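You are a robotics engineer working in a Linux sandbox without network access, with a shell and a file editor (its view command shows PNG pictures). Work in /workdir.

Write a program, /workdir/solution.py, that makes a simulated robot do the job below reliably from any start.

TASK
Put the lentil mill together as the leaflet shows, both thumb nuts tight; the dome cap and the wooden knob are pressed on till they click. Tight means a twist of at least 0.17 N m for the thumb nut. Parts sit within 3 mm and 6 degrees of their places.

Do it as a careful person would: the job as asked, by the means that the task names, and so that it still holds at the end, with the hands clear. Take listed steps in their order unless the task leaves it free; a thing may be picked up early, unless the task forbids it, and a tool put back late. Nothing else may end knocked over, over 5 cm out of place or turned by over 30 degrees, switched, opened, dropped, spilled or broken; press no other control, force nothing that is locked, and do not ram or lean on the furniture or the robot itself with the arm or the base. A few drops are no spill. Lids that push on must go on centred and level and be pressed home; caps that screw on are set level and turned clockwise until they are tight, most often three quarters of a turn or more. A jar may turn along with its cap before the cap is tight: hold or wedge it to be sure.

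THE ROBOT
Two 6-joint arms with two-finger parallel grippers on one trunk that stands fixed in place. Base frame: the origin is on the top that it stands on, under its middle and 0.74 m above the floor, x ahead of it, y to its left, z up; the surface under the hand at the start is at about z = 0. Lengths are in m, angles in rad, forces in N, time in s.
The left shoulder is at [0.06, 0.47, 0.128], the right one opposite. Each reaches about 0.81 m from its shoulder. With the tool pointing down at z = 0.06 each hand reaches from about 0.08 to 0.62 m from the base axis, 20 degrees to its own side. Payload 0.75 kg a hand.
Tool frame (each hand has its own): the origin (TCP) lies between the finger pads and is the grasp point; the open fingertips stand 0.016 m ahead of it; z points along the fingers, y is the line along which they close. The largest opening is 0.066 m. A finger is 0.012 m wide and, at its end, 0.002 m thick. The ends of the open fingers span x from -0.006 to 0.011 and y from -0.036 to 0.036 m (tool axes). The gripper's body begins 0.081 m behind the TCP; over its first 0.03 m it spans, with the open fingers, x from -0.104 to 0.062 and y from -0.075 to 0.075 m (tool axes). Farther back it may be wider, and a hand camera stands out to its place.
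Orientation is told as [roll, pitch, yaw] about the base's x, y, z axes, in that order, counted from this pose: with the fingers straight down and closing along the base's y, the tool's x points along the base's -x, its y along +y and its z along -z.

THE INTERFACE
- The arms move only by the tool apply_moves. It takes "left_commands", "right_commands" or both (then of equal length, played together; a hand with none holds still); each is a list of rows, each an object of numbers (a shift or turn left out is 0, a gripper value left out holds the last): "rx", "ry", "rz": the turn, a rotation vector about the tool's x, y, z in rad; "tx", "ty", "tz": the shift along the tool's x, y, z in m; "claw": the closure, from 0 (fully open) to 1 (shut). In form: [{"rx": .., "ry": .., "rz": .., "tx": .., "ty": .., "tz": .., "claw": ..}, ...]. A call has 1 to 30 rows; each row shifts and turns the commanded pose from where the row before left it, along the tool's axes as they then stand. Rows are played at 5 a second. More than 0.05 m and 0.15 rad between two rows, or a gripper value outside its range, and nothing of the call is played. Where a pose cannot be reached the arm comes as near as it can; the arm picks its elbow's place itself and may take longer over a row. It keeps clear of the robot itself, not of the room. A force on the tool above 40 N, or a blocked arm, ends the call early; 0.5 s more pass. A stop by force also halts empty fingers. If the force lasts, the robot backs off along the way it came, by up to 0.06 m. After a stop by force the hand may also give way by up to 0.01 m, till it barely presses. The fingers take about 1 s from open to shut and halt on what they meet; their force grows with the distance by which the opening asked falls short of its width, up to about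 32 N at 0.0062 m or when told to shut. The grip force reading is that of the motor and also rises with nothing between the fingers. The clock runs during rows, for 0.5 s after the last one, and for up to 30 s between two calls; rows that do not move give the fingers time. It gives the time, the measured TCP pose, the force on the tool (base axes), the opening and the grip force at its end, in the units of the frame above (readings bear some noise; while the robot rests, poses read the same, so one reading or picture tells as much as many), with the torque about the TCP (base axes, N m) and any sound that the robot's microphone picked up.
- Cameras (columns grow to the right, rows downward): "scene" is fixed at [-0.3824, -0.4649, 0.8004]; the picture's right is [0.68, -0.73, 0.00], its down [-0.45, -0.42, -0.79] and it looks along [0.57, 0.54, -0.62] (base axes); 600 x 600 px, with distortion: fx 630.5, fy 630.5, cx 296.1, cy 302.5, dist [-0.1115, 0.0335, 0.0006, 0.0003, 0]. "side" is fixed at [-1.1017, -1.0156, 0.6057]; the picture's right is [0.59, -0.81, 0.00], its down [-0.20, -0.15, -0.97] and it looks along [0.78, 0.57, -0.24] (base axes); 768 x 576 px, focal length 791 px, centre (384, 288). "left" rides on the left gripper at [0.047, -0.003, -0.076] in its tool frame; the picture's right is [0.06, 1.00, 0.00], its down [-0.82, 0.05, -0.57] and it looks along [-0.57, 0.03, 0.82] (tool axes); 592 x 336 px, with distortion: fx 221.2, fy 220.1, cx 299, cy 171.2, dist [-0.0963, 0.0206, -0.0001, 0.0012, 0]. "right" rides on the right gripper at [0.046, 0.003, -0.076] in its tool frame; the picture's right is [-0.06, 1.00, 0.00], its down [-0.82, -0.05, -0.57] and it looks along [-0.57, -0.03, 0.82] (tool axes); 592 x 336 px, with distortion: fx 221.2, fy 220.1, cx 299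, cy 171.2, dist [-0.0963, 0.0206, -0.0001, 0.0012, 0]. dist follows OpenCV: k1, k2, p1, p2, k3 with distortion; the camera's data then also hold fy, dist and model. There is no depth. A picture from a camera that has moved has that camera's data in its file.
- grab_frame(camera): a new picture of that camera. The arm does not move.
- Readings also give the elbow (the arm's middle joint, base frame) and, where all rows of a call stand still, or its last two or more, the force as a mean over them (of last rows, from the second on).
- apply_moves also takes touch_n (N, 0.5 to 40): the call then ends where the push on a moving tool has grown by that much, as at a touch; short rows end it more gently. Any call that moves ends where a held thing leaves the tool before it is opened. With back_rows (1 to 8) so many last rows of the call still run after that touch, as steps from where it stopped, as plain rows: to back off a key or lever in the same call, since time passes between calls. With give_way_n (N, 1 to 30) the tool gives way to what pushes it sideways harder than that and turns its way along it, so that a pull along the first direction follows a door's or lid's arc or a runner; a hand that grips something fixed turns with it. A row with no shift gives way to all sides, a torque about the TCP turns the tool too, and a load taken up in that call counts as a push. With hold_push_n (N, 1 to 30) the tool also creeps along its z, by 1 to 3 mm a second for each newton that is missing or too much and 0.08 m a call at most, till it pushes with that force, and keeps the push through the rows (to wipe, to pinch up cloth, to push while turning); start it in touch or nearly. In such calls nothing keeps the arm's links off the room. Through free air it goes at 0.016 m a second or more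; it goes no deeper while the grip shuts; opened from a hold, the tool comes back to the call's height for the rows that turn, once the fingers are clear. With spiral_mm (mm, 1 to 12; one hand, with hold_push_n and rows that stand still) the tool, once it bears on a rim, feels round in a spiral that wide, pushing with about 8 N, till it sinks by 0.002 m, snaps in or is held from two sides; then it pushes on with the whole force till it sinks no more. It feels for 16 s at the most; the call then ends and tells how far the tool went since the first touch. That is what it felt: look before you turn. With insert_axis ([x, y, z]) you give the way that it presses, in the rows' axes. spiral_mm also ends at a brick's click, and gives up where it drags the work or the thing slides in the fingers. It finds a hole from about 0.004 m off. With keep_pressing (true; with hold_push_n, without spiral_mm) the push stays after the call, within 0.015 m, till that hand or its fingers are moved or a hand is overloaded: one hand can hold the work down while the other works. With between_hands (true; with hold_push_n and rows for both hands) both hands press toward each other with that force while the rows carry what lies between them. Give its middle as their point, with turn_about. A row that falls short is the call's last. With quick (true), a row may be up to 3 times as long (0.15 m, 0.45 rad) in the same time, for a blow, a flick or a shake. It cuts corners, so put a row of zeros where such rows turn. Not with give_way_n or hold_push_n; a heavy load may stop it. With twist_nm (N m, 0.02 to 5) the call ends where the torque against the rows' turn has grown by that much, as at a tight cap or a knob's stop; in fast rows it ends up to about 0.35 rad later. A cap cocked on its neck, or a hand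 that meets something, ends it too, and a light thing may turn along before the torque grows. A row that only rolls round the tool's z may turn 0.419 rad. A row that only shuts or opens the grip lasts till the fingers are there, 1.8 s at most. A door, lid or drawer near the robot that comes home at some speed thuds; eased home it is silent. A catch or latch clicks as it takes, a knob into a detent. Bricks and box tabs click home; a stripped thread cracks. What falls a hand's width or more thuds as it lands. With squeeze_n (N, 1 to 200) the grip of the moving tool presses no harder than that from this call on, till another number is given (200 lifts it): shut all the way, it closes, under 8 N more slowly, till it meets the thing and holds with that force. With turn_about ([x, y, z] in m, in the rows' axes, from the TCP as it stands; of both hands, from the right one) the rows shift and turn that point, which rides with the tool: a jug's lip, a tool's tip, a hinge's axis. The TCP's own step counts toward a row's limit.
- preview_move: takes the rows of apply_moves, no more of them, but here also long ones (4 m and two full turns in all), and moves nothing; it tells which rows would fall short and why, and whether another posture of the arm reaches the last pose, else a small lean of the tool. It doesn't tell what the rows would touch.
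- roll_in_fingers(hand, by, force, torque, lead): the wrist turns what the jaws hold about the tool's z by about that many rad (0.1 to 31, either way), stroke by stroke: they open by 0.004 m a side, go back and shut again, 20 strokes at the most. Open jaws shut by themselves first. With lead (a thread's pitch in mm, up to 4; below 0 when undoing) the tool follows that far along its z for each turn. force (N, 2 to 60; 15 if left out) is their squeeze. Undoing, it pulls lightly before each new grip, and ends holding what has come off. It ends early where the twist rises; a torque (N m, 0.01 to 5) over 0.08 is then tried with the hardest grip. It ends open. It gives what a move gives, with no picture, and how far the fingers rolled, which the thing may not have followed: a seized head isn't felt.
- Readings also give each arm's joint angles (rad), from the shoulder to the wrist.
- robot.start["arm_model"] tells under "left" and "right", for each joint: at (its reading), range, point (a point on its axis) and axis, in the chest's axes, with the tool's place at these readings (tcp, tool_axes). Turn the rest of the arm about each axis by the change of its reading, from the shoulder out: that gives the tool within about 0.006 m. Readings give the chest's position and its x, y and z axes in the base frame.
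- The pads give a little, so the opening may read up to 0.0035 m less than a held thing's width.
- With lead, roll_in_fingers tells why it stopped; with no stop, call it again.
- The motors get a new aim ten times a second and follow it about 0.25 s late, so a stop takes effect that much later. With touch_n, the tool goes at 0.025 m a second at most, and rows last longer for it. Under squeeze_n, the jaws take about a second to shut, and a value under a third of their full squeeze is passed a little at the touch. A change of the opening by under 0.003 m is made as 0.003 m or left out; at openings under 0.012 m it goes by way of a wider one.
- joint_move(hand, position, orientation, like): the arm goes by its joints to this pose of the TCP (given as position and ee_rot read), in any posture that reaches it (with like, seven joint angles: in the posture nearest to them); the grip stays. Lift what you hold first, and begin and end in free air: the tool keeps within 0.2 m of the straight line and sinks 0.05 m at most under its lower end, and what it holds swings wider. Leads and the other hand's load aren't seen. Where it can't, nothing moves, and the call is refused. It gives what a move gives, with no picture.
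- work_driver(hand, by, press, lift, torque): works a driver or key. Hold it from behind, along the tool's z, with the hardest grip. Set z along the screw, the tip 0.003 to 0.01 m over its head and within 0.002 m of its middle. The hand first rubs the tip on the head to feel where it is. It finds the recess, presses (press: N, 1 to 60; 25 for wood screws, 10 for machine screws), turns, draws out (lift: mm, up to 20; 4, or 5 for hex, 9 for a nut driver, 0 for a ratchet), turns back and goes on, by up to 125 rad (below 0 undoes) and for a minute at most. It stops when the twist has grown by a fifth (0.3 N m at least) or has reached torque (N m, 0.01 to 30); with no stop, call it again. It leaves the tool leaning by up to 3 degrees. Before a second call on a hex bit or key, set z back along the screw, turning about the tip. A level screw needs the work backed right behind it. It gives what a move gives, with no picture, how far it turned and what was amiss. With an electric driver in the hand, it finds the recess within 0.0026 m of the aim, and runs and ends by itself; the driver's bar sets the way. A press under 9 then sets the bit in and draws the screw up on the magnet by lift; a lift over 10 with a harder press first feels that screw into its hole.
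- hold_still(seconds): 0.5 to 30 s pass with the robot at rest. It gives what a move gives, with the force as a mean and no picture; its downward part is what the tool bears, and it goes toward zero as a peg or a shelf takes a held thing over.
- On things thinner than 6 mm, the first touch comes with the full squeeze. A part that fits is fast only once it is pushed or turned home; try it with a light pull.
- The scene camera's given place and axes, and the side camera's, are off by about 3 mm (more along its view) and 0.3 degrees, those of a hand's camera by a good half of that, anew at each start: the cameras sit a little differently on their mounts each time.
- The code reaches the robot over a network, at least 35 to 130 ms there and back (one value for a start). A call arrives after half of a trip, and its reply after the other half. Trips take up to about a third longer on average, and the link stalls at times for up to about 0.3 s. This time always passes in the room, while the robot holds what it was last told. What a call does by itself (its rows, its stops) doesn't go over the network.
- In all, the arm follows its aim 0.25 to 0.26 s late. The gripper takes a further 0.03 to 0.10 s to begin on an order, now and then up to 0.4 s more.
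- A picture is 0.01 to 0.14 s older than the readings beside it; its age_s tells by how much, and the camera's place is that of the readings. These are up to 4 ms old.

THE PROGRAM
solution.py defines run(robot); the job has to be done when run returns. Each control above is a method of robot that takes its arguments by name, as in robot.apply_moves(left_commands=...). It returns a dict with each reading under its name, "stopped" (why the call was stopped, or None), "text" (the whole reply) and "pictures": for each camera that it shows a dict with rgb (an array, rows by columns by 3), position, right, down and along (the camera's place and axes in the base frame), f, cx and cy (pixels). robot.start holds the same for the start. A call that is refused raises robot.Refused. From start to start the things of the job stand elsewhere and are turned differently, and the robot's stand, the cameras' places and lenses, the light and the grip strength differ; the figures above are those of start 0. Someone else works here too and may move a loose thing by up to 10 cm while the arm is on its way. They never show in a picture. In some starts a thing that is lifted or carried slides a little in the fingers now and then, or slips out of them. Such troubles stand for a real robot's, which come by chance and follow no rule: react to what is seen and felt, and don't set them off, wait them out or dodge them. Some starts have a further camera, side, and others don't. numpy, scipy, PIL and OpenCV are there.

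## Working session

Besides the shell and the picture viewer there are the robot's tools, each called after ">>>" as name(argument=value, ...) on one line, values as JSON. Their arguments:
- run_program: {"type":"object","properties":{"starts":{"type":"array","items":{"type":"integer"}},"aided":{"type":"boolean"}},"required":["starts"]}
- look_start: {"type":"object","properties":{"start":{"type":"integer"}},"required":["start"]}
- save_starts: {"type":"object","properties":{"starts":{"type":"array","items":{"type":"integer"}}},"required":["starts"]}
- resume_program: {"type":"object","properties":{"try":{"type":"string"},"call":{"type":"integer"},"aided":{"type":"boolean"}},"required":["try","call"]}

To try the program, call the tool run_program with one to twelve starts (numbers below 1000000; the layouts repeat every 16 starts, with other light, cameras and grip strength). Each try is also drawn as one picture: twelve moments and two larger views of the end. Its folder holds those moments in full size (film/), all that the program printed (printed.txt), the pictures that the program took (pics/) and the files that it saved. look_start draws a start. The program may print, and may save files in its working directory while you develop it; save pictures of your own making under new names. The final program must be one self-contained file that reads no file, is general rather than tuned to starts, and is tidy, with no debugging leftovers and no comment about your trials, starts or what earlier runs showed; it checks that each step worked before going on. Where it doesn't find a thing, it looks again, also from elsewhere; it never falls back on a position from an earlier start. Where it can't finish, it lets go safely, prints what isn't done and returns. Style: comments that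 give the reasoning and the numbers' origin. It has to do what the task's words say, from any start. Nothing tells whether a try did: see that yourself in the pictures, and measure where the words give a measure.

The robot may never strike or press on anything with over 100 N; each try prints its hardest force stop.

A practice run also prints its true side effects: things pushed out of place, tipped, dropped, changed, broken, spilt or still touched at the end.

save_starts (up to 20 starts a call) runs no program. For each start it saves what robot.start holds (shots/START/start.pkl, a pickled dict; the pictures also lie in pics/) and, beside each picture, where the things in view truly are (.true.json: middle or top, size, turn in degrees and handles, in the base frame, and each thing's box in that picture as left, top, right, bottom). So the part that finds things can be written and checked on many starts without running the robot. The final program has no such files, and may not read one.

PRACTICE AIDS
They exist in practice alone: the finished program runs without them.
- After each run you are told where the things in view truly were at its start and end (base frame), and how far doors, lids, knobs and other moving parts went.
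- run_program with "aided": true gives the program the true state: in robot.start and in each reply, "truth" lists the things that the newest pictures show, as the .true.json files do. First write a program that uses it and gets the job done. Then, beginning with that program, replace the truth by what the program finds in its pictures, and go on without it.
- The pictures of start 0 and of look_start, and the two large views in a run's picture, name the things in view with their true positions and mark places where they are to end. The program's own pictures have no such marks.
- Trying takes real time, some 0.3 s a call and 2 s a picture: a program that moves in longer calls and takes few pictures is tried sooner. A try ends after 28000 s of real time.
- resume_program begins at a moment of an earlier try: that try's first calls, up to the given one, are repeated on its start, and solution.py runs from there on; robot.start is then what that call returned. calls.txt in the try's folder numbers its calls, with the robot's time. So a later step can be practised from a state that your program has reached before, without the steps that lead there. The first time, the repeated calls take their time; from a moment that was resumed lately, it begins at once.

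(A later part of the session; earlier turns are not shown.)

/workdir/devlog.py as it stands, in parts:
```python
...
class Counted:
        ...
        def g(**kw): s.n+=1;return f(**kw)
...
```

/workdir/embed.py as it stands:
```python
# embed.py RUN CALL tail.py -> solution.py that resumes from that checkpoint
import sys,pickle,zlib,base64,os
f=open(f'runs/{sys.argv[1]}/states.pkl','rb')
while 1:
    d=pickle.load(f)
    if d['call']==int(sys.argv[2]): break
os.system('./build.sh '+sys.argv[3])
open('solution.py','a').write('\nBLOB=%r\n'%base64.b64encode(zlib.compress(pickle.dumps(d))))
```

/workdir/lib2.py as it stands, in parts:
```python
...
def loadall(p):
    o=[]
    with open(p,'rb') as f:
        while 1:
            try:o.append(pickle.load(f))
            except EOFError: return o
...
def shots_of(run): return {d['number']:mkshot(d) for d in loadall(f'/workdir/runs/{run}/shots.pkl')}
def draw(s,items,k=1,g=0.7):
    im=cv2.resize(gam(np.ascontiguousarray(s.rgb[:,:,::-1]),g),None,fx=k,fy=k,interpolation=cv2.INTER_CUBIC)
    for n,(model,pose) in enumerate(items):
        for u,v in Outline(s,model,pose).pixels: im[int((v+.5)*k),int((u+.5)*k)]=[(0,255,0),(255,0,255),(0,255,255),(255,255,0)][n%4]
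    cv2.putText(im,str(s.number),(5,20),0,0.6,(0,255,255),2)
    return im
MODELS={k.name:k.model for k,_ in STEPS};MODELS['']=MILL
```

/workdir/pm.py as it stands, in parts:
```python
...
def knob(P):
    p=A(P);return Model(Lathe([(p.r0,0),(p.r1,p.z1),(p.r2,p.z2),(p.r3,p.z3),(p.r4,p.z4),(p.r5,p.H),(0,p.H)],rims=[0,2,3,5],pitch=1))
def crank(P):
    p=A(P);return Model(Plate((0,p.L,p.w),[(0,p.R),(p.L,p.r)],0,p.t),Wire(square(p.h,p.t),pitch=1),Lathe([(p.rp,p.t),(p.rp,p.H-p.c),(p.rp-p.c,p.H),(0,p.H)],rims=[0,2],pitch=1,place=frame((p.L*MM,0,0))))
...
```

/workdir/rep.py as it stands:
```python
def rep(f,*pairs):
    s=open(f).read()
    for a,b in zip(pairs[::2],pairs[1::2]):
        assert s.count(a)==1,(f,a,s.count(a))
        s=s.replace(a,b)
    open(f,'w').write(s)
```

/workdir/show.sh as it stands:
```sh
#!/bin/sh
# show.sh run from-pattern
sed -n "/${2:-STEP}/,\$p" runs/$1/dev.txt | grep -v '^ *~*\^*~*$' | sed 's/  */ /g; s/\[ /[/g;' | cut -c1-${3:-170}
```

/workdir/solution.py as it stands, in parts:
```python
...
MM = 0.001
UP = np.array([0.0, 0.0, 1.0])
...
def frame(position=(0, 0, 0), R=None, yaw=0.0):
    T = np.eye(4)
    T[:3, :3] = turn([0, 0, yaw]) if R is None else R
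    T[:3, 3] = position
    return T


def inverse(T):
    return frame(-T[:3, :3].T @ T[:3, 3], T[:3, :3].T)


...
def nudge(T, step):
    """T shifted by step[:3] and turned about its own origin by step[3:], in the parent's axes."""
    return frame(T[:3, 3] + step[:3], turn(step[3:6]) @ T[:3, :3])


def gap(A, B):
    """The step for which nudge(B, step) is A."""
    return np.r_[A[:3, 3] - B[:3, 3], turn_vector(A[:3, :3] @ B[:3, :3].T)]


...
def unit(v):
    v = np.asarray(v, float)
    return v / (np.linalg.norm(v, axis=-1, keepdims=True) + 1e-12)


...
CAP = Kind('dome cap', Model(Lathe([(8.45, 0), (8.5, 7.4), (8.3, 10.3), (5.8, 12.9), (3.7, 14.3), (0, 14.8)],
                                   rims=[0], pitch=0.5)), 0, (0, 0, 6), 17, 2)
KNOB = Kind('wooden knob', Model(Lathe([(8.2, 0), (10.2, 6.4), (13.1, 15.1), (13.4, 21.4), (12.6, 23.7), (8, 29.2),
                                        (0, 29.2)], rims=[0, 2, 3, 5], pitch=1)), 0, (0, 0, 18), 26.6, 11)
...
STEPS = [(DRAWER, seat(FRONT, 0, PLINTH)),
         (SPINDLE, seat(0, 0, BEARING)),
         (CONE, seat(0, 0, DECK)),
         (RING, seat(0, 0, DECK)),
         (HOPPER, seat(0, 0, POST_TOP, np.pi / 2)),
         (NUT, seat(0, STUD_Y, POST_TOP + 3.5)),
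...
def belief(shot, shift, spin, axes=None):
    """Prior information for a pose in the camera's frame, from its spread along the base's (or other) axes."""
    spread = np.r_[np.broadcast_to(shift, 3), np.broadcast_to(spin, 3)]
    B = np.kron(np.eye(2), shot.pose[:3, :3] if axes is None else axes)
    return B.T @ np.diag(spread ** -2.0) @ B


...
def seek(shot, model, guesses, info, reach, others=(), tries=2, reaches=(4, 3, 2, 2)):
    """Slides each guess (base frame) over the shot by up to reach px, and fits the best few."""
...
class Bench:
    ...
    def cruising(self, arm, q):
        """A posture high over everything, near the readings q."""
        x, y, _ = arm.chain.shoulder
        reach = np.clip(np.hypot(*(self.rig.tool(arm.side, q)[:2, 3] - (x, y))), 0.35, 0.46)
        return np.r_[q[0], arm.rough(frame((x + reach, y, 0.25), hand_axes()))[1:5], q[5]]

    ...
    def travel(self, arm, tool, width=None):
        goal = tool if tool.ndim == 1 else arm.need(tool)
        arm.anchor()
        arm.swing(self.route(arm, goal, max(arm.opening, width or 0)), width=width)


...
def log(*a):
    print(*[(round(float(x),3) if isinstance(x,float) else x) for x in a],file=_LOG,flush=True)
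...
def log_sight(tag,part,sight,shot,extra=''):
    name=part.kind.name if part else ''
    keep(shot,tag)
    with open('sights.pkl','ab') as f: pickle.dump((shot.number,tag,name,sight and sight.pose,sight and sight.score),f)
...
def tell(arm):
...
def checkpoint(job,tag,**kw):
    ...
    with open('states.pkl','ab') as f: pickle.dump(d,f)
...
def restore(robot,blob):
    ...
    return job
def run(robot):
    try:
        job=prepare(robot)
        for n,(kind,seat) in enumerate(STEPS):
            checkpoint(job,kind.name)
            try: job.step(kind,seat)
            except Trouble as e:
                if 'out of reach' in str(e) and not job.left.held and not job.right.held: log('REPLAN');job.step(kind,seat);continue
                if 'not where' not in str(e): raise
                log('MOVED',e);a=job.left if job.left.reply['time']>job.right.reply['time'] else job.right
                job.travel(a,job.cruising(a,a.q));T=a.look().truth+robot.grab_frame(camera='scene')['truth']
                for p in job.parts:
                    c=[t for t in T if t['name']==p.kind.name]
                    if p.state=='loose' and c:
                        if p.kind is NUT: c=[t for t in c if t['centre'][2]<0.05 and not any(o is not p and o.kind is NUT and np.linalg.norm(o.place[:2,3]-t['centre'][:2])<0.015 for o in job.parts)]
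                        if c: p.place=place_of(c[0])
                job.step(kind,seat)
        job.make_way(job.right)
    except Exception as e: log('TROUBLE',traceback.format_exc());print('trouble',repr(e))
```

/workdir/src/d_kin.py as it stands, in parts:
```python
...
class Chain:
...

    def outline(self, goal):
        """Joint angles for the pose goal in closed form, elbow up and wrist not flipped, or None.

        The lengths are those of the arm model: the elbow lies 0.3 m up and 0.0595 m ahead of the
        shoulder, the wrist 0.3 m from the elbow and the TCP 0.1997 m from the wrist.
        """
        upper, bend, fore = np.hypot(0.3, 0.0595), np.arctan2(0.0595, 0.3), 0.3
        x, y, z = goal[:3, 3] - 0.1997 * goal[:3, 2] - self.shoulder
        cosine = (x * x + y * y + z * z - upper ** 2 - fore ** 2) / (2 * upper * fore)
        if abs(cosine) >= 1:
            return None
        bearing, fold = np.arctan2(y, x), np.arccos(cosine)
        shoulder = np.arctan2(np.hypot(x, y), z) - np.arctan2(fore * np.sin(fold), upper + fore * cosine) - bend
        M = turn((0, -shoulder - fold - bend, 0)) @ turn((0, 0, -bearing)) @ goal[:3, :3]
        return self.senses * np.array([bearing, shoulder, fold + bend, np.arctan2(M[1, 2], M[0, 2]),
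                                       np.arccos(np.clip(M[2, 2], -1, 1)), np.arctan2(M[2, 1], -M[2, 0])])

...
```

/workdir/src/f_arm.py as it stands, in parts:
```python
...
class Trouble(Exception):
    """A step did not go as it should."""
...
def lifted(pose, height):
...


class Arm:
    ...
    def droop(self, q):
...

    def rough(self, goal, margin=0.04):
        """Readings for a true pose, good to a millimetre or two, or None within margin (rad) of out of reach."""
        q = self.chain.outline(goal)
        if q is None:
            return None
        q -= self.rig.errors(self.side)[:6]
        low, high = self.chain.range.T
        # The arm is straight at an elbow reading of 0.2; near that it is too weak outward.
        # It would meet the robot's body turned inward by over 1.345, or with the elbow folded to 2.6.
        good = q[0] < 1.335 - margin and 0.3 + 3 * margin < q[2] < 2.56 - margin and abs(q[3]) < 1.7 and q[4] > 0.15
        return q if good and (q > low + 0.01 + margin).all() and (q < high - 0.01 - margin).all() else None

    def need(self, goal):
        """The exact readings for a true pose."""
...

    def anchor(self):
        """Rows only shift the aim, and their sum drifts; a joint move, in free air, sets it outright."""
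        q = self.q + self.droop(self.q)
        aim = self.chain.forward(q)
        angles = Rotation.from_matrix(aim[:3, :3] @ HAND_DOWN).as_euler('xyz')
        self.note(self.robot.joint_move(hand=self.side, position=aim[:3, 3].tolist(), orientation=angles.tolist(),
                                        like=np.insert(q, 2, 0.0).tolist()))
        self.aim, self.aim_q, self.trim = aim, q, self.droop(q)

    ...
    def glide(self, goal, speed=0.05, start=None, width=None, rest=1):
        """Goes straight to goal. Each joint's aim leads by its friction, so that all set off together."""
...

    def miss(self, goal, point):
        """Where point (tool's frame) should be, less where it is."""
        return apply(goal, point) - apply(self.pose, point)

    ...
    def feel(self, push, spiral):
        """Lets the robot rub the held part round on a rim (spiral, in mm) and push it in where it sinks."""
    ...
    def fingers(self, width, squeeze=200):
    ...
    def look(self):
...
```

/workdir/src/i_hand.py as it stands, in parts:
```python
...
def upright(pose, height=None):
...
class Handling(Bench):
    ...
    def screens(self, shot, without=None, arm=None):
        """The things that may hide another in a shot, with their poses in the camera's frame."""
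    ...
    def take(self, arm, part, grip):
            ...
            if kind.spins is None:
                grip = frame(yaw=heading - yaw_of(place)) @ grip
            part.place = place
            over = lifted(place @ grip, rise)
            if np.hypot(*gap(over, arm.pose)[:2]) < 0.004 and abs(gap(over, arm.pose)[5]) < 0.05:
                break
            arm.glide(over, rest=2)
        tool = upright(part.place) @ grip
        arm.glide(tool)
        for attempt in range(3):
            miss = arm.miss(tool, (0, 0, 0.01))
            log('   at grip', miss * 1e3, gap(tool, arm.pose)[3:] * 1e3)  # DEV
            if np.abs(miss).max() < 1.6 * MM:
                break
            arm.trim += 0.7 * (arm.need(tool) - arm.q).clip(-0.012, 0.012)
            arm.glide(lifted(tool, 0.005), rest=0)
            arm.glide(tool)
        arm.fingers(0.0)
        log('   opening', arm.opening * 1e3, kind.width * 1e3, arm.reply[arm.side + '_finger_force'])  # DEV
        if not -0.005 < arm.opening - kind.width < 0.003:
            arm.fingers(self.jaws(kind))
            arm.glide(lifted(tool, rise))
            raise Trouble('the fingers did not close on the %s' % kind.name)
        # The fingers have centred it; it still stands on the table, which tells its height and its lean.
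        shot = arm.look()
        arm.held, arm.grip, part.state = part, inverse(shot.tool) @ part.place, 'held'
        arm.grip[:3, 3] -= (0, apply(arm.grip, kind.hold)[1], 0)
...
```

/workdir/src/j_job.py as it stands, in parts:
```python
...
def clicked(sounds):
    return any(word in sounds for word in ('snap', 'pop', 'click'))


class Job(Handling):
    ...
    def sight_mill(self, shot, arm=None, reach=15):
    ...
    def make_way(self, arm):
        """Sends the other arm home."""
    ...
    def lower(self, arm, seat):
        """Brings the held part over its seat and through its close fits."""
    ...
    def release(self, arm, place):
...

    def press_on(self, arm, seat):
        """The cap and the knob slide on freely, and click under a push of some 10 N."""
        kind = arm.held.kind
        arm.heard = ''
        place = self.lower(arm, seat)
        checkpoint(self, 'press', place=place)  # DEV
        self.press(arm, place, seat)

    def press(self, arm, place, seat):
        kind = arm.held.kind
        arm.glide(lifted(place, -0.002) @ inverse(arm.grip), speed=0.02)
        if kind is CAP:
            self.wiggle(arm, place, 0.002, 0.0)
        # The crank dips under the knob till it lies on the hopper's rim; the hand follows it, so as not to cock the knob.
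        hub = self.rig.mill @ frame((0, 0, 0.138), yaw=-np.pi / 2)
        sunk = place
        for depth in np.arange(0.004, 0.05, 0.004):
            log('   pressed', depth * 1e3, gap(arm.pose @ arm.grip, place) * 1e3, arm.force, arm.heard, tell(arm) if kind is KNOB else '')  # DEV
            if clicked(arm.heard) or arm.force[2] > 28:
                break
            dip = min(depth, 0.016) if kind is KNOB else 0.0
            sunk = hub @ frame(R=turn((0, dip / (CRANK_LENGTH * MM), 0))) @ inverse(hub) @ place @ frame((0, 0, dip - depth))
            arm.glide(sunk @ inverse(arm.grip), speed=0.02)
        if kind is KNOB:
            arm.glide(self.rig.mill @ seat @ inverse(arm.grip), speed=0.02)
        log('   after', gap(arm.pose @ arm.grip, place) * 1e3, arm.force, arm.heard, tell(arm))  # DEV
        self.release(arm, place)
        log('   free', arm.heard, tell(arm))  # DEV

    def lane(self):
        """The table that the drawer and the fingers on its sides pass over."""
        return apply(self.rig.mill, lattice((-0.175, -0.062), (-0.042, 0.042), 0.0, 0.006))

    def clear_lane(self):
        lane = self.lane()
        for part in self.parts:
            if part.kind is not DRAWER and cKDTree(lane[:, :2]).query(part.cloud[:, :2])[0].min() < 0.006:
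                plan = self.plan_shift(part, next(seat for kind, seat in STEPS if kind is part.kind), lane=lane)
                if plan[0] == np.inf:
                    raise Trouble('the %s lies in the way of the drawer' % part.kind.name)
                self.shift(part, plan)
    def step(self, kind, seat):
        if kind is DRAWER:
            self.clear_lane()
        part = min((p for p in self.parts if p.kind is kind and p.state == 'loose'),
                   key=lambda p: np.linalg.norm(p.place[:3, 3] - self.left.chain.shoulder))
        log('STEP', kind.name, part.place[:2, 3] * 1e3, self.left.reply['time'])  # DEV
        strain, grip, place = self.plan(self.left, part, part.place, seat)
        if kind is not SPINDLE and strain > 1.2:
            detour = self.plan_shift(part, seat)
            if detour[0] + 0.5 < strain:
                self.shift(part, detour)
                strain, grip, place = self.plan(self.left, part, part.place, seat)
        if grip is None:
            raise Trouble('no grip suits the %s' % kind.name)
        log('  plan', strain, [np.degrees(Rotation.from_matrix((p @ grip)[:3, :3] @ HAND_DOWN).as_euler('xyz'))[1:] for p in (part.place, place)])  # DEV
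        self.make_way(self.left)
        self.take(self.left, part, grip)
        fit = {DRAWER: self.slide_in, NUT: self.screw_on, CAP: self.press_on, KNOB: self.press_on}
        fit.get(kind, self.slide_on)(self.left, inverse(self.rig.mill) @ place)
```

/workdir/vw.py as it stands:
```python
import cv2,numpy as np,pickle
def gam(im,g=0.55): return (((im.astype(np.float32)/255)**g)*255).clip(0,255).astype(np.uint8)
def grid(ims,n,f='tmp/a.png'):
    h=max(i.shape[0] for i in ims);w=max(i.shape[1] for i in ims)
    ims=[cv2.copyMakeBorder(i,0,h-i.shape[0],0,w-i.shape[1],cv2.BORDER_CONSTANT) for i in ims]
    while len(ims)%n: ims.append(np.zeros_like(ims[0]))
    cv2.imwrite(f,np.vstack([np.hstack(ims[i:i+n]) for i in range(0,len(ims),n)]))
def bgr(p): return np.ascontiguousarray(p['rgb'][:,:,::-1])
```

>>> run_program(starts=[8,2], aided=true)

```text
start 8: the program ran to its end; ended at 94 s after 68 calls; force stops 0; side effects: none; picture: runs/018_start8/film.png
truly, at the start (base frame, m): flour drawer middle [0.158, 0.227, 0.019], turned -49.0 degrees; spindle middle [0.307, -0.009, 0.059], turned -108.0 degrees; cone burr middle [0.454, 0.055, 0.01], turned -156.0 degrees; ring burr middle [0.449, 0.17, 0.01], turned 155.0 degrees; hopper middle [0.231, 0.397, 0.018], turned -133.0 degrees; spacer collar middle [0.412, -0.138, 0.005], turned -126.0 degrees; mill crank middle [0.207, -0.014, 0.013], turned -5.0 degrees; thumb nut middle [0.37, 0.372, 0.008], turned -115.0 degrees; thumb nut middle [0.478, 0.26, 0.008], turned -65.0 degrees; dome cap middle [0.206, -0.118, 0.007], turned -128.0 degrees; wooden knob middle [0.181, 0.122, 0.015], turned -169.0 degrees; mung bean box middle [0.308, -0.391, 0.02], turned -88.0 degrees; red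 pepper tin middle [0.232, -0.391, 0.02], turned -90.0 degrees; brown carton left bottom flap middle [0.258, -0.545, 0.011], turned to 0.0 degrees (shut 90.0, open 0.0); wheat box middle [0.382, -0.391, 0.02], turned -92.0 degrees; brown carton left wall middle [0.35, -0.545, 0.011], turned to 2.0 degrees (shut 90.0, open 0.0)
truly, at the end (base frame, m): flour drawer middle [0.105, 0.296, 0.019], turned -51.0 degrees; spindle middle [0.307, -0.009, 0.059], turned -108.0 degrees; cone burr middle [0.454, 0.055, 0.01], turned -156.0 degrees; ring burr middle [0.449, 0.17, 0.01], turned 155.0 degrees; hopper middle [0.231, 0.397, 0.018], turned -133.0 degrees; spacer collar middle [0.412, -0.138, 0.005], turned -126.0 degrees; mill crank middle [0.207, -0.014, 0.013], turned -5.0 degrees; thumb nut middle [0.37, 0.372, 0.008], turned -115.0 degrees; thumb nut middle [0.478, 0.26, 0.008], turned -65.0 degrees; dome cap middle [0.206, -0.118, 0.007], turned -128.0 degrees; wooden knob middle [0.219, 0.059, 0.015], turned 150.0 degrees; wheat box middle [0.382, -0.391, 0.02], turned -92.0 degrees; mung bean box middle [0.308, -0.391, 0.02], turned -88.0 degrees; brown carton left wall middle [0.35, -0.545, 0.011], turned to 2.0 degrees (shut 90.0, open 0.0); cress seed box middle [0.456, -0.391, 0.02], turned -94.0 degrees; brown carton left top flap middle [0.442, -0.545, 0.011], turned to 0.0 degrees (shut 90.0, open 0.0)
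truly, parts that move: brown carton left bottom flap turns from 90 (shut) to 0 (open) degrees: 0 at the start, 0 to 0 on the way, 0 at the end; brown carton left wall turns from 90 (shut) to 0 (open) degrees: 2 at the start, 2 to 2 on the way, 2 at the end; brown carton left top flap turns from 90 (shut) to 0 (open) degrees: 0 at the start, 0 to 0 on the way, 0 at the end; brown carton front bottom flap turns from 90 (shut) to 0 (open) degrees: 0 at the start, 0 to 0 on the way, 0 at the end
trouble Trouble('no grip suits the flour drawer')

start 2: the program ran to its end; ended at 1028 s after 610 calls; force stops 0; side effects: none; picture: runs/018_start2/film.png
truly, at the start (base frame, m): flour drawer middle [0.192, 0.134, 0.019], turned 3.0 degrees; spindle middle [0.377, -0.127, 0.059], turned -111.0 degrees; cone burr middle [0.268, -0.084, 0.01], turned 51.0 degrees; ring burr middle [0.184, 0.007, 0.01], turned -34.0 degrees; hopper middle [0.254, 0.346, 0.018], turned 147.0 degrees; spacer collar middle [0.429, 0.126, 0.005], turned 83.0 degrees; mill crank middle [0.24, -0.241, 0.013], turned 168.0 degrees; thumb nut middle [0.428, 0.193, 0.008], turned -164.0 degrees; thumb nut middle [0.382, 0.242, 0.008], turned -101.0 degrees; dome cap middle [0.271, -0.131, 0.007], turned -1.0 degrees; wooden knob middle [0.395, -0.251, 0.015], turned 77.0 degrees; spindle block middle [0.377, -0.127, 0.009], turned -111.0 degrees; mill leaflet middle [0.591, 0.018, 0.133], turned -98.0 degrees; red tape gun middle [0.364, -0.365, 0.029], turned 0.0 degrees
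truly, at the end (base frame, m): flour drawer middle [0.326, 0.069, 0.027], turned -89.0 degrees; spindle middle [0.345, 0.069, 0.098], turned -90.0 degrees; cone burr middle [0.345, 0.07, 0.076], turned 87.0 degrees; ring burr middle [0.346, 0.07, 0.076], turned 90.0 degrees; hopper middle [0.345, 0.069, 0.104], turned -90.0 degrees; spacer collar middle [0.345, 0.069, 0.127], turned 179.0 degrees; mill crank middle [0.345, 0.036, 0.143], turned -90.0 degrees; thumb nut middle [0.345, 0.0, 0.098], turned 111.0 degrees; thumb nut middle [0.345, 0.14, 0.098], turned -157.0 degrees; dome cap middle [0.345, 0.068, 0.153], turned 12.0 degrees; wooden knob middle [0.345, 0.002, 0.153], turned 97.0 degrees; wheat box middle [0.382, -0.491, 0.02], turned -92.0 degrees; mung bean box middle [0.308, -0.491, 0.02], turned -88.0 degrees; red tape gun middle [0.364, -0.365, 0.029], turned 0.0 degrees; cress seed box middle [0.456, -0.491, 0.02], turned -94.0 degrees; brown carton left wall middle [0.35, -0.645, 0.011], turned to 2.0 degrees (shut 90.0, open 0.0)
truly, parts that move: brown carton left bottom flap turns from 90 (shut) to 0 (open) degrees: 0 at the start, 0 to 0 on the way, 0 at the end; brown carton left wall turns from 90 (shut) to 0 (open) degrees: 2 at the start, 2 to 2 on the way, 2 at the end; brown carton left top flap turns from 90 (shut) to 0 (open) degrees: 0 at the start, 0 to 0 on the way, 0 at the end
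```

```bash
cd /workdir; ./show.sh 018_start2 "STEP" 150 | grep -E 'fed|ledge|jam|home|felt|tighten'; ./show.sh 018_start2 "STEP mill crank" 170 | grep -vE 'settle|at grip|opening| aim '
```

```text
 on ledge [-91.6 -1.6 2.8 -7. 41.6 -0.4] [-0.8 3.6 3.3] dr[236,68,28]-90/1
 fed [-88.4 -1.5 0.5] [0. 0. 0.8] [-10.7 12.3 2.4]
 jam dr[238,67,27]-91/1
 fed [-88.7 -0.7 -0.8] [0. 0.9 -1. ] [-8.3 11.8 2.9]
 jam dr[238,68,26]-90/1
 fed [-88.8 -4.4 -0.8] [0. -2.1 0.2] [-8.4 10.4 2.1]
 jam dr[238,64,26]-91/1
 fed [-80.6 1.4 0.3] [0. 2.2 1.7] [-4.9 9. -0.4]
 fed [-69. 0.5 -0.3] [0. 1.4 1.7] [-5.1 7.8 -1. ]
 fed [-58. 0.4 -1. ] [0. 1.1 1.7] [-5.2 8.1 -1.5]
 fed [-45. 0.4 -0.7] [0. 0.8 1.7] [-7.8 9.1 -0.8]
 fed [-45.6 -1.2 -1.4] [0. 0. 0.8] [-10.8 11.6 1.6]
 jam dr[281,69,26]-89/4
 fed [-45.7 -1.6 -1.4] [0. 0.9 -1. ] [-7.8 9.6 2.4]
 jam dr[281,69,26]-88/3
 fed [-45.7 -2.4 -1.4] [0. -2.1 0.2] [-8.3 13.2 1.9]
 jam dr[281,68,26]-87/3
 fed [-46. -0.3 0.4] [0. 2.2 1.7] [-8.1 9.2 0.6]
 jam dr[281,69,27]-88/2
 fed [-48.9 -1.9 -2. ] [0. -0.5 -2.8] [-9.5 13.8 4.6]
 jam dr[278,68,26]-88/4
 fed [-41.9 -1.9 0.3] [0. -1.5 2.4] [-6.5 11.4 0.2]
 fed [-35. -1.4 0.8] [0. -0.3 2.4] [-8.1 11.7 1. ]
 fed [-24. -0.9 1.3] [0. 0.5 2.4] [-4.9 8.2 0.3]
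 fed [-15.1 -0.4 1.4] [0. 1. 2.4] [-6.8 8.9 1.5]
 fed [-0.5 -0. 1.3] [0. 1.3 2.4] [-9.4 12.7 2.3]
 home dr[326,69,27]-89/0
 felt since the first touch: [0.0013, -0.0017, -0.01] | stopped in row 5 (left hand): it sank and bears again, or is held from two sides; the commande
 tighten 0.095 0.00 0.10 0.11 0.24 0.19 0.24 0.31 0.30 
 felt since the first touch: [0.0016, -0.003, -0.0049] | stopped in row 5 (left hand): it sank and bears again, or is held from two sides; the command
 tighten 0.12 0.00 0.01 0.01 0.06 0.03 0.00 0.02 0.02 0.00 -0.01 -0.01 0.01 -0.01 0.03 0.02 0.02 0.00 -0.02 0.02 
 tighten 0.11 0.00 0.08 0.05 0.03 -0.01 -0.06 0.07 0.13 0.24 0.28 0.26 0.27 0.23 0.24 0.25 0.17 0.04 0.00 0.05 
 felt since the first touch: [-0.0004, 0.0, -0.0012] | heard: snap | stopped in row 5 (left hand): it sank and bears again, or is held from two sides;
STEP mill crank [270.3 -247.4] 832.6
 shift right 1.975 [160. 140.]
 #74 loose 0.53 190 [268.5 -250.6 -0.9] 167 T[240, -241, 13] 168 0
 #75 loose 0.5 181 [267.9 -250.3 -0.5] 169 T[240, -241, 13] 168 0
 #76 held 0.54 160 [267.5 -251.2 -0.4] 169 [0.2 -1. -0.2 -0.8 5.8 0.3] T[240, -242, 13] 168 0
 set down [-0. -0.2 -0.2 -4.5 -0.6 0.2]
 plan 0.187 [array([0., -60.]), array([0. , -89.6])]
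 #77 loose 0.49 222 [159.6 139.1 0.4] -60 T[178, 116, 13] -60 0
 #78 held 0.47 189 [159.7 139.6 0.4] -60 [0.4 -0.4 0. 0. 0.4 -0.8] T[179, 116, 13] -60 0
 #79 held 0.53 189 [339.1 66.6 166.3] -90 [0. -0. 0.1 0. -4.1 -3.5] T[342, 38, 179] -90 0
 #80 held 0.52 189 [343.1 67.2 154.7] -90 [-0. 0. 0. -0.5 -0.5 0.3] T[346, 38, 167] -90 0
 over [-0.2 0.4 25.8 -18.9 -13.2 0.6]
 dipped [1. 0. 3.5 14.8 6.9 0.4] [-7. 11.3 -3.6] 
 gate 0.0 [0.7 -1.2 -0.6 -8.7 -4.4 -1.3] [6. -9.7 5.9] 
 #81 held 0.53 162 [343.1 65.6 130.8] -90 [-0.1 -0. 0.2 0.3 7.5 -0.6] T[346, 37, 144] -90 1
 CHECK dome cap 527
STEP dome cap [271. -131.] 906.1
 plan 1.05 [array([-20.1, -76. ]), array([-20.1, -59.6])]
 tight route -0.698
 #82 loose 0.65 90 [266.7 -132.7 0.4] -1 T[271, -131, 7] -1 0
 #83 loose 0.38 90 [266.3 -131.3 -1.5] -1 T[271, -131, 7] -1 0
 #84 held 0.31 45 [268.4 -131.4 -0.7] 1 [-0.8 0.8 -0.6 0.3 0.1 -39.7] T[271, -130, 7] 0 0
 tight route -0.014
 #85 held 0.49 42 [341.5 64. 158.5] 15 [-0.6 -0.3 -0.2 -0.2 -0. 2. ] T[344, 66, 165] 14 1
 #86 held 0.61 42 [342. 65.1 152.7] 15 [-0.3 -0.6 0. -0.3 -0.1 3.8] T[345, 67, 159] 14 0
 over [0.1 -0.4 10.9 -7. -1.1 -4.1]
 dipped [0.9 0.1 3.4 4.6 2.4 -5.3] [0.5 -0.9 3.7] 
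 CHECK press 544
 felt since the first touch: [-0.0004, 0.0, -0.0012] | heard: snap | stopped in row 5 (left hand): it sank and bears again, or is held from two sides; the commanded pose 
 wiggle 0 [0.7 -1.2 1.1 -29.9 -24.9 4.9] [0.5 -1.3 2.2]
 pressed 4.0 [0.7 -1.2 1.1 -29.9 -24.9 4.9] [0.5 -1.3 2.2] snap 
 after [0.7 -1.2 1.1 -29.9 -24.9 4.9] [0.5 -1.3 2.2] snap sp[345,69,98]-89/1 cr[346,37,143]-89/3 ca[346,68,152]15/1
 free snap sp[345,70,98]-89/1 cr[346,37,143]-89/3 ca[345,69,151]15/1
 CHECK wooden knob 551
STEP wooden knob [395. -251.] 940.6
 shift right 0.602 [200. 40.]
 #89 loose 0.72 154 [392.7 -253.1 -1.8] 77 T[395, -251, 15] 77 0
 #90 loose 0.61 152 [392.7 -253.1 -1.6] 77 T[395, -251, 15] 77 0
 #91 held 0.57 116 [392.4 -253.2 -1.2] 77 [0.2 -0.9 -0.4 -1.5 -1.7 0.8] T[395, -251, 15] 77 0
 set down [-0.9 0.9 -0.1 -3.1 2.2 -1. ]
 plan 0.6 [array([-11.5, -74.9]), array([-11.5, -59.6])]
 #92 loose 0.52 186 [199.7 39.1 0.7] 90 T[203, 42, 15] 90 0
 #93 held 0.53 152 [200.5 39.5 0.4] 90 [0.2 -0.3 0.3 0.1 -1.2 -5.9] T[204, 43, 15] 90 0
 #94 held 0.41 150 [341.1 4.1 171.2] 105 [-0.2 -0.2 0.3 0.5 -2.8 -3.5] T[344, 7, 186] 105 0
 #94 crank 0.36 151 [0.1 -0.1 0.1 20.1 -0.1 22.2] 
 #95 held 0.5 151 [343.9 3. 157.4] 105 [-0.2 0.1 0.2 -0.1 -3.4 0.7] T[347, 6, 172] 105 0
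 #95 crank 0.37 127 [0.1 -0.1 0.1 13. 0.2 20.8] 
 over [-0.2 1. 15.9 -2.7 -0.2 2.3]
 dipped [0.8 -0.3 11.2 -1. 0.7 2.3] [-0.4 -0.5 2.7] 
 CHECK press 587
 pressed 4.0 [0.5 -1.3 -0.8 0.4 0.3 0.7] [7.1 -12.4 2.4] sp[345,70,98]-89/1 cr[346,37,143]-89/3 ca[345,69,151]15/1 kn[347,4,157]105/0
 pressed 8.0 [0.5 -1.2 -2.6 62.3 -0.8 2.8] [-7.6 13.3 -5.3] sp[345,69,98]-88/1 cr[346,37,143]-88/4 ca[345,68,152]15/1 kn[347,3,155]105/4
 pressed 12.0 [0.5 -1. -5. 119.7 -0.3 1.8] [-7.7 13.7 -2.6] sp[345,69,99]-89/1 cr[346,37,142]-89/6 ca[345,68,152]15/1 kn[347,2,153]105/7
 pressed 16.0 [0.6 -1. -6.2 171.9 -4.7 4. ] [-7.8 13.3 -2. ] sp[345,69,99]-88/1 cr[347,36,141]-89/7 ca[346,68,152]15/1 kn[348,1,152]106/10
 pressed 20.0 [1. -0.9 -7.1 231.6 -11.1 2. ] [-8. 13.2 0.8] sp[345,69,99]-88/1 cr[347,36,141]-88/8 ca[346,68,152]16/2 kn[348,1,151]106/13
 pressed 24.0 [0.3 0.5 -7.3 221.8 -9.1 7. ] [-3.1 7.2 1.6] sp[345,69,99]-88/1 cr[347,36,141]-88/8 ca[346,68,152]16/2 kn[348,2,151]105/10
 pressed 28.0 [0.6 -1.3 -17.3 227.1 -14. -1.3] [5.8 -12.4 12.4] pop sp[345,69,98]-89/1 cr[346,36,138]-89/16 ca[346,68,155]13/8 kn[347,0,143]103/16
 after [-1.4 -1.1 -1.4 0.4 0.3 -1.2] [7.9 -14.2 2.5] pop sp[345,70,98]-90/0 cr[345,38,144]-91/6 ca[345,70,153]12/5 kn[345,5,159]102/3
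 free pop sp[345,69,98]-90/1 cr[345,36,143]-90/7 ca[345,68,153]12/6 kn[345,2,153]97/7
```

```bash
cd /workdir
python3 - <<'E'
from rep import rep
rep('src/d_kin.py','''    def outline(self, goal):
        """Joint angles for the pose goal in closed form, elbow up and wrist not flipped, or None.
''','''    def outline(self, goal, wrist=1):
        """Joint angles for the pose goal in closed form, elbow up and the wrist bent down (1) or up (-1), or None.
''','''        return self.senses * np.array([bearing, shoulder, fold + bend, np.arctan2(M[1, 2], M[0, 2]),
                                       np.arccos(np.clip(M[2, 2], -1, 1)), np.arctan2(M[2, 1], -M[2, 0])])''',
'''        return self.senses * np.array([bearing, shoulder, fold + bend, np.arctan2(*(wrist * M[1::-1, 2])),
                                       wrist * np.arccos(np.clip(M[2, 2], -1, 1)),
                                       np.arctan2(wrist * M[2, 1], -wrist * M[2, 0])])''')
rep('src/f_arm.py',"        q = self.chain.outline(goal)\n","        wrist = 1 if goal[2, 2] < -0.3 else -1   # a level hand has its wrist bent upward\n        q = self.chain.outline(goal, wrist)\n",
"abs(q[3]) < 1.7 and q[4] > 0.15","abs(q[3]) < 1.7 and wrist * q[4] > 0.15",
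'''    def anchor(self):
        """Rows only shift the aim, and their sum drifts; a joint move, in free air, sets it outright."""
        q = self.q + self.droop(self.q)
''','''    def anchor(self, goal=None):
        """Rows only shift the aim, and their sum drifts; a joint move, in free air, sets it outright."""
        q = self.q if goal is None else goal
        q = q + self.droop(q)
''','''    def miss(self, goal, point):''','''    def arrive(self, goal, back, tolerance=1.6 * MM):
        """Glides to goal; if it ends too far off, it backs away by back and comes in again with a better aim."""
        self.glide(goal)
        for _ in range(3):
            miss = self.miss(goal, (0, 0, 0.01))
            log('   arrive', miss * 1e3, gap(goal, self.pose)[3:] * 1e3)  # DEV
            if np.abs(miss).max() < tolerance:
                break
            self.trim += 0.7 * (self.need(goal) - self.q).clip(-0.012, 0.012)
            self.glide(nudge(goal, np.r_[back, 0, 0, 0]), rest=0)
            self.glide(goal)

    def miss(self, goal, point):''')
s=open('src/i_hand.py').read()
a=s.index("        arm.glide(tool)\n        for attempt");b=s.index("        arm.fingers(0.0)\n")
s=s[:a]+"        arm.arrive(tool, 0.005 * UP)\n"+s[b:]
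open('src/i_hand.py','w').write(s)
s=open('src/j_job.py').read()
a=s.index('    def press_on(');b=s.index('    def lane(')
s=s[:a]+'''    def press_on(self, arm, seat):
        """The cap slides on freely, and clicks under a push of some 10 N."""
        arm.heard = ''
        place = self.lower(arm, seat)
        for push in (8, 14, 20, 26):
            arm.feel(push, 4)
            log('   pressed', push, gap(arm.pose @ arm.grip, place) * 1e3, arm.force, arm.heard, tell(arm))  # DEV
            if clicked(arm.heard):
                return self.release(arm, place)
        raise Trouble('the cap does not click')

    def set_knob(self, arm, seat):
        """Only slides the knob onto its pin: pushed from above, the crank would prise the cap off."""
        place = self.lower(arm, seat)
        checkpoint(self, 'press', place=place)  # DEV
        self.drop_knob(arm, place, seat)

    def drop_knob(self, arm, place, seat):
        arm.glide(lifted(place, 0.002) @ inverse(arm.grip), speed=0.02)
        log('   knob on', gap(arm.pose @ arm.grip, place) * 1e3, arm.force, arm.heard, tell(arm))  # DEV
        part = arm.held
        self.release(arm, place)
        self.pinch_knob(part, seat)

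    def pinch_knob(self, knob, seat):
        """The right hand, held level, presses the knob home: one finger on it, one under the crank."""
        arm = self.right
        self.make_way(arm)
        middle = (KNOB.height - 0.0115) / 2 * UP   # between the knob's top and the crank's underside
        ahead = unit((knob.place[:3, 3] - arm.chain.shoulder) * (1, 1, 0))
        R = np.array([np.cross(UP, ahead), UP, ahead]).T

        def tool(back, up=0.0):
            return frame(knob.place[:3, 3] + middle - R @ (0.002, -up, 0.007 + back), R)

        high = arm.need(tool(0.06, 0.11))
        ready = self.cruising(arm, high)
        self.travel(arm, ready, 0.056)
        arm.anchor(high)
        for back in (0.055, 0.025):
            arm.glide(tool(back), speed=0.08, rest=2)
            shot = arm.look()
            self.sight_mill(shot, arm)
            sight = seek(shot, KNOB.model, [knob.place], belief(shot, (0.004, 0.001, 0.003), 0.02), 10, self.screens(shot, knob))
            log_sight('loose', knob, sight, shot, sight and gap(sight.place, knob.place) * 1e3)  # DEV
            if sight and sight.score > 0.33:
                knob.place = upright(sight.place)
        arm.arrive(tool(0.0), -0.006 * ahead)
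        arm.heard = ''
        log('   at pinch', tell(arm))  # DEV
        arm.fingers(0.0)
        log('   pinched', arm.opening * 1e3, arm.heard, tell(arm))  # DEV
        arm.fingers(0.056)
        log('   open', arm.heard, tell(arm))  # DEV
        arm.glide(tool(0.055))
        log('   back', arm.heard, tell(arm))  # DEV
        arm.glide(tool(0.06, 0.11), speed=0.08)
        arm.anchor(ready)

'''+s[b:]
s=s.replace("KNOB: self.press_on}","KNOB: self.set_knob}").replace("('snap', 'pop', 'click')","('snap', 'click')")
open('src/j_job.py','w').write(s)
open('r1.py','w').write('''
def run(robot):
    job,kw=restore(robot,BLOB)
    try: job.drop_knob(job.left,kw['place'],STEPS[-1][1])
    except Exception as e: log('TROUBLE',traceback.format_exc());print('trouble',repr(e))
''')
E
python3 embed.py 018_start2 587 r1.py; sed -n '586,589p' runs/018_start2/calls.txt; python3 - <<'E'
import os;os.chdir('/workdir/tmp')
exec(open('/workdir/solution.py').read())
job,kw=restore(None,BLOB);arm=job.right;P=kw['place']
for dy in(0,0.1):
  ahead = unit((P[:3, 3]+(0,dy,0) - arm.chain.shoulder) * (1, 1, 0));R = np.array([np.cross(UP, ahead), UP, ahead]).T
  for b,u in((0,0),(0.055,0),(0.06,0.11)):
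    T=frame(P[:3,3]+(0,dy,0.009)-R@(0.002,-u,0.007+b),R);q=arm.need(T);print(np.linalg.det(R),q*100,np.abs(gap(job.rig.tool('right',q),T)).max())
E
```

```text
586 999.9 s apply_moves
587 1002.5 s apply_moves
588 1003.9 s apply_moves
589 1005.9 s apply_moves
0.9999999999963713 [100.3  34.4 213.    5.9 -92.1 151.2] 1.3537485483545597e-06
0.9999999999963713 [ 100.1   22.8  234.3    5.8 -101.9  151.2] 1.268739812171179e-06
0.9999999999963713 [100.1  -8.5 225.1   5.3 -61.4 151.9] 7.690168338805481e-07
0.9999999999968705 [108.4  54.3 175.    5.9 -74.1 151.3] 1.6177343365307352e-06
0.9999999999968705 [108.4  41.6 199.5   5.9 -85.8 151.3] 1.4305221756111175e-06
0.9999999999968705 [108.4  17.1 191.9   5.5 -53.8 151.8] 8.179452914842284e-07
```

>>> resume_program(try="018_start2", call=587, aided=true)

```text
start 2: the program ran to its end; ended at 1046 s after 26 calls; force stops 0; side effects: none; picture: runs/019_start2/film.png
truly, at the start (base frame, m): flour drawer middle [0.192, 0.134, 0.019], turned 3.0 degrees; spindle middle [0.377, -0.127, 0.059], turned -111.0 degrees; cone burr middle [0.268, -0.084, 0.01], turned 51.0 degrees; ring burr middle [0.184, 0.007, 0.01], turned -34.0 degrees; hopper middle [0.254, 0.346, 0.018], turned 147.0 degrees; spacer collar middle [0.429, 0.126, 0.005], turned 83.0 degrees; mill crank middle [0.24, -0.241, 0.013], turned 168.0 degrees; thumb nut middle [0.428, 0.193, 0.008], turned -164.0 degrees; thumb nut middle [0.382, 0.242, 0.008], turned -101.0 degrees; dome cap middle [0.271, -0.131, 0.007], turned -1.0 degrees; wooden knob middle [0.395, -0.251, 0.015], turned 77.0 degrees; spindle block middle [0.377, -0.127, 0.009], turned -111.0 degrees; mill leaflet middle [0.591, 0.018, 0.133], turned -98.0 degrees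; red tape gun middle [0.364, -0.365, 0.029], turned 0.0 degrees
truly, at the end (base frame, m): flour drawer middle [0.326, 0.069, 0.027], turned -89.0 degrees; spindle middle [0.345, 0.069, 0.098], turned -88.0 degrees; cone burr middle [0.346, 0.069, 0.076], turned 92.0 degrees; ring burr middle [0.346, 0.07, 0.076], turned 90.0 degrees; hopper middle [0.345, 0.069, 0.104], turned -90.0 degrees; spacer collar middle [0.346, 0.069, 0.128], turned 178.0 degrees; mill crank middle [0.347, 0.037, 0.143], turned -88.0 degrees; thumb nut middle [0.345, 0.0, 0.098], turned 111.0 degrees; thumb nut middle [0.345, 0.14, 0.098], turned -157.0 degrees; dome cap middle [0.346, 0.068, 0.152], turned 15.0 degrees; wooden knob middle [0.348, 0.003, 0.154], turned 100.0 degrees; spindle block middle [0.377, -0.127, 0.009], turned -111.0 degrees; mill leaflet middle [0.591, 0.018, 0.133], turned -98.0 degrees; red tape gun middle [0.364, -0.365, 0.029], turned 0.0 degrees
```

```bash
cd /workdir; ./show.sh 019_start2 "." 190; python3 - <<'E'
exec(open('lib2.py').read())
S=shots_of('019_start2');G=loadall('runs/019_start2/sights.pkl')
ims=[draw(S[n],[(MODELS[g[2]],g[3]) for g in G if g[0]==n and g[3] is not None],1) for n in sorted(S)[1:5]]
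cv2.imwrite('tmp/a.png',np.vstack([np.hstack(ims[i:i+2]) for i in (0,2)]))
E
```

```text
 knob on [0.9 -0.3 11.2 -13.3 -10.3 3.4] [8.7 -14. 3.5] sp[345,70,98]-89/1 cr[346,37,143]-89/3 ca[345,69,151]15/1 kn[348,5,169]105/1
 #2 mill 0.6 218 [0.2 -0.5 -0.6 1.1 0.1 -1.4] 
 #2 loose 0.54 173 [345.2 1.4 140.7] 105 [2.1 -1.4 -2.4 34. 6.5 0. ] T[347, 3, 156] 100 4
 #3 mill 0.57 167 [-1.5 -0.8 -0.2 -3.9 16.1 1. ] 
 #3 loose 0.49 172 [345. 0.7 140.6] 105 [-0.2 -0.7 -0.1 29.5 4.3 0. ] T[347, 3, 156] 100 4
 arrive [0.5 -1. 4.3] [11.1 -2.7 -3.1]
 arrive [0.7 0.1 -0.3] [-0.1 -1.5 0.5]
 at pinch sp[345,69,98]-89/1 cr[346,37,143]-89/4 ca[345,68,152]15/1 kn[347,3,156]100/4
 pinched 39.8 snap sp[345,70,98]-88/1 cr[347,37,143]-88/4 ca[346,69,152]15/1 kn[348,4,154]100/4
 open snap sp[345,69,98]-88/1 cr[347,37,143]-88/4 ca[346,68,152]15/1 kn[348,3,154]100/4
 back snap sp[345,69,98]-88/1 cr[347,37,143]-88/4 ca[346,68,152]15/1 kn[348,3,154]100/4
```

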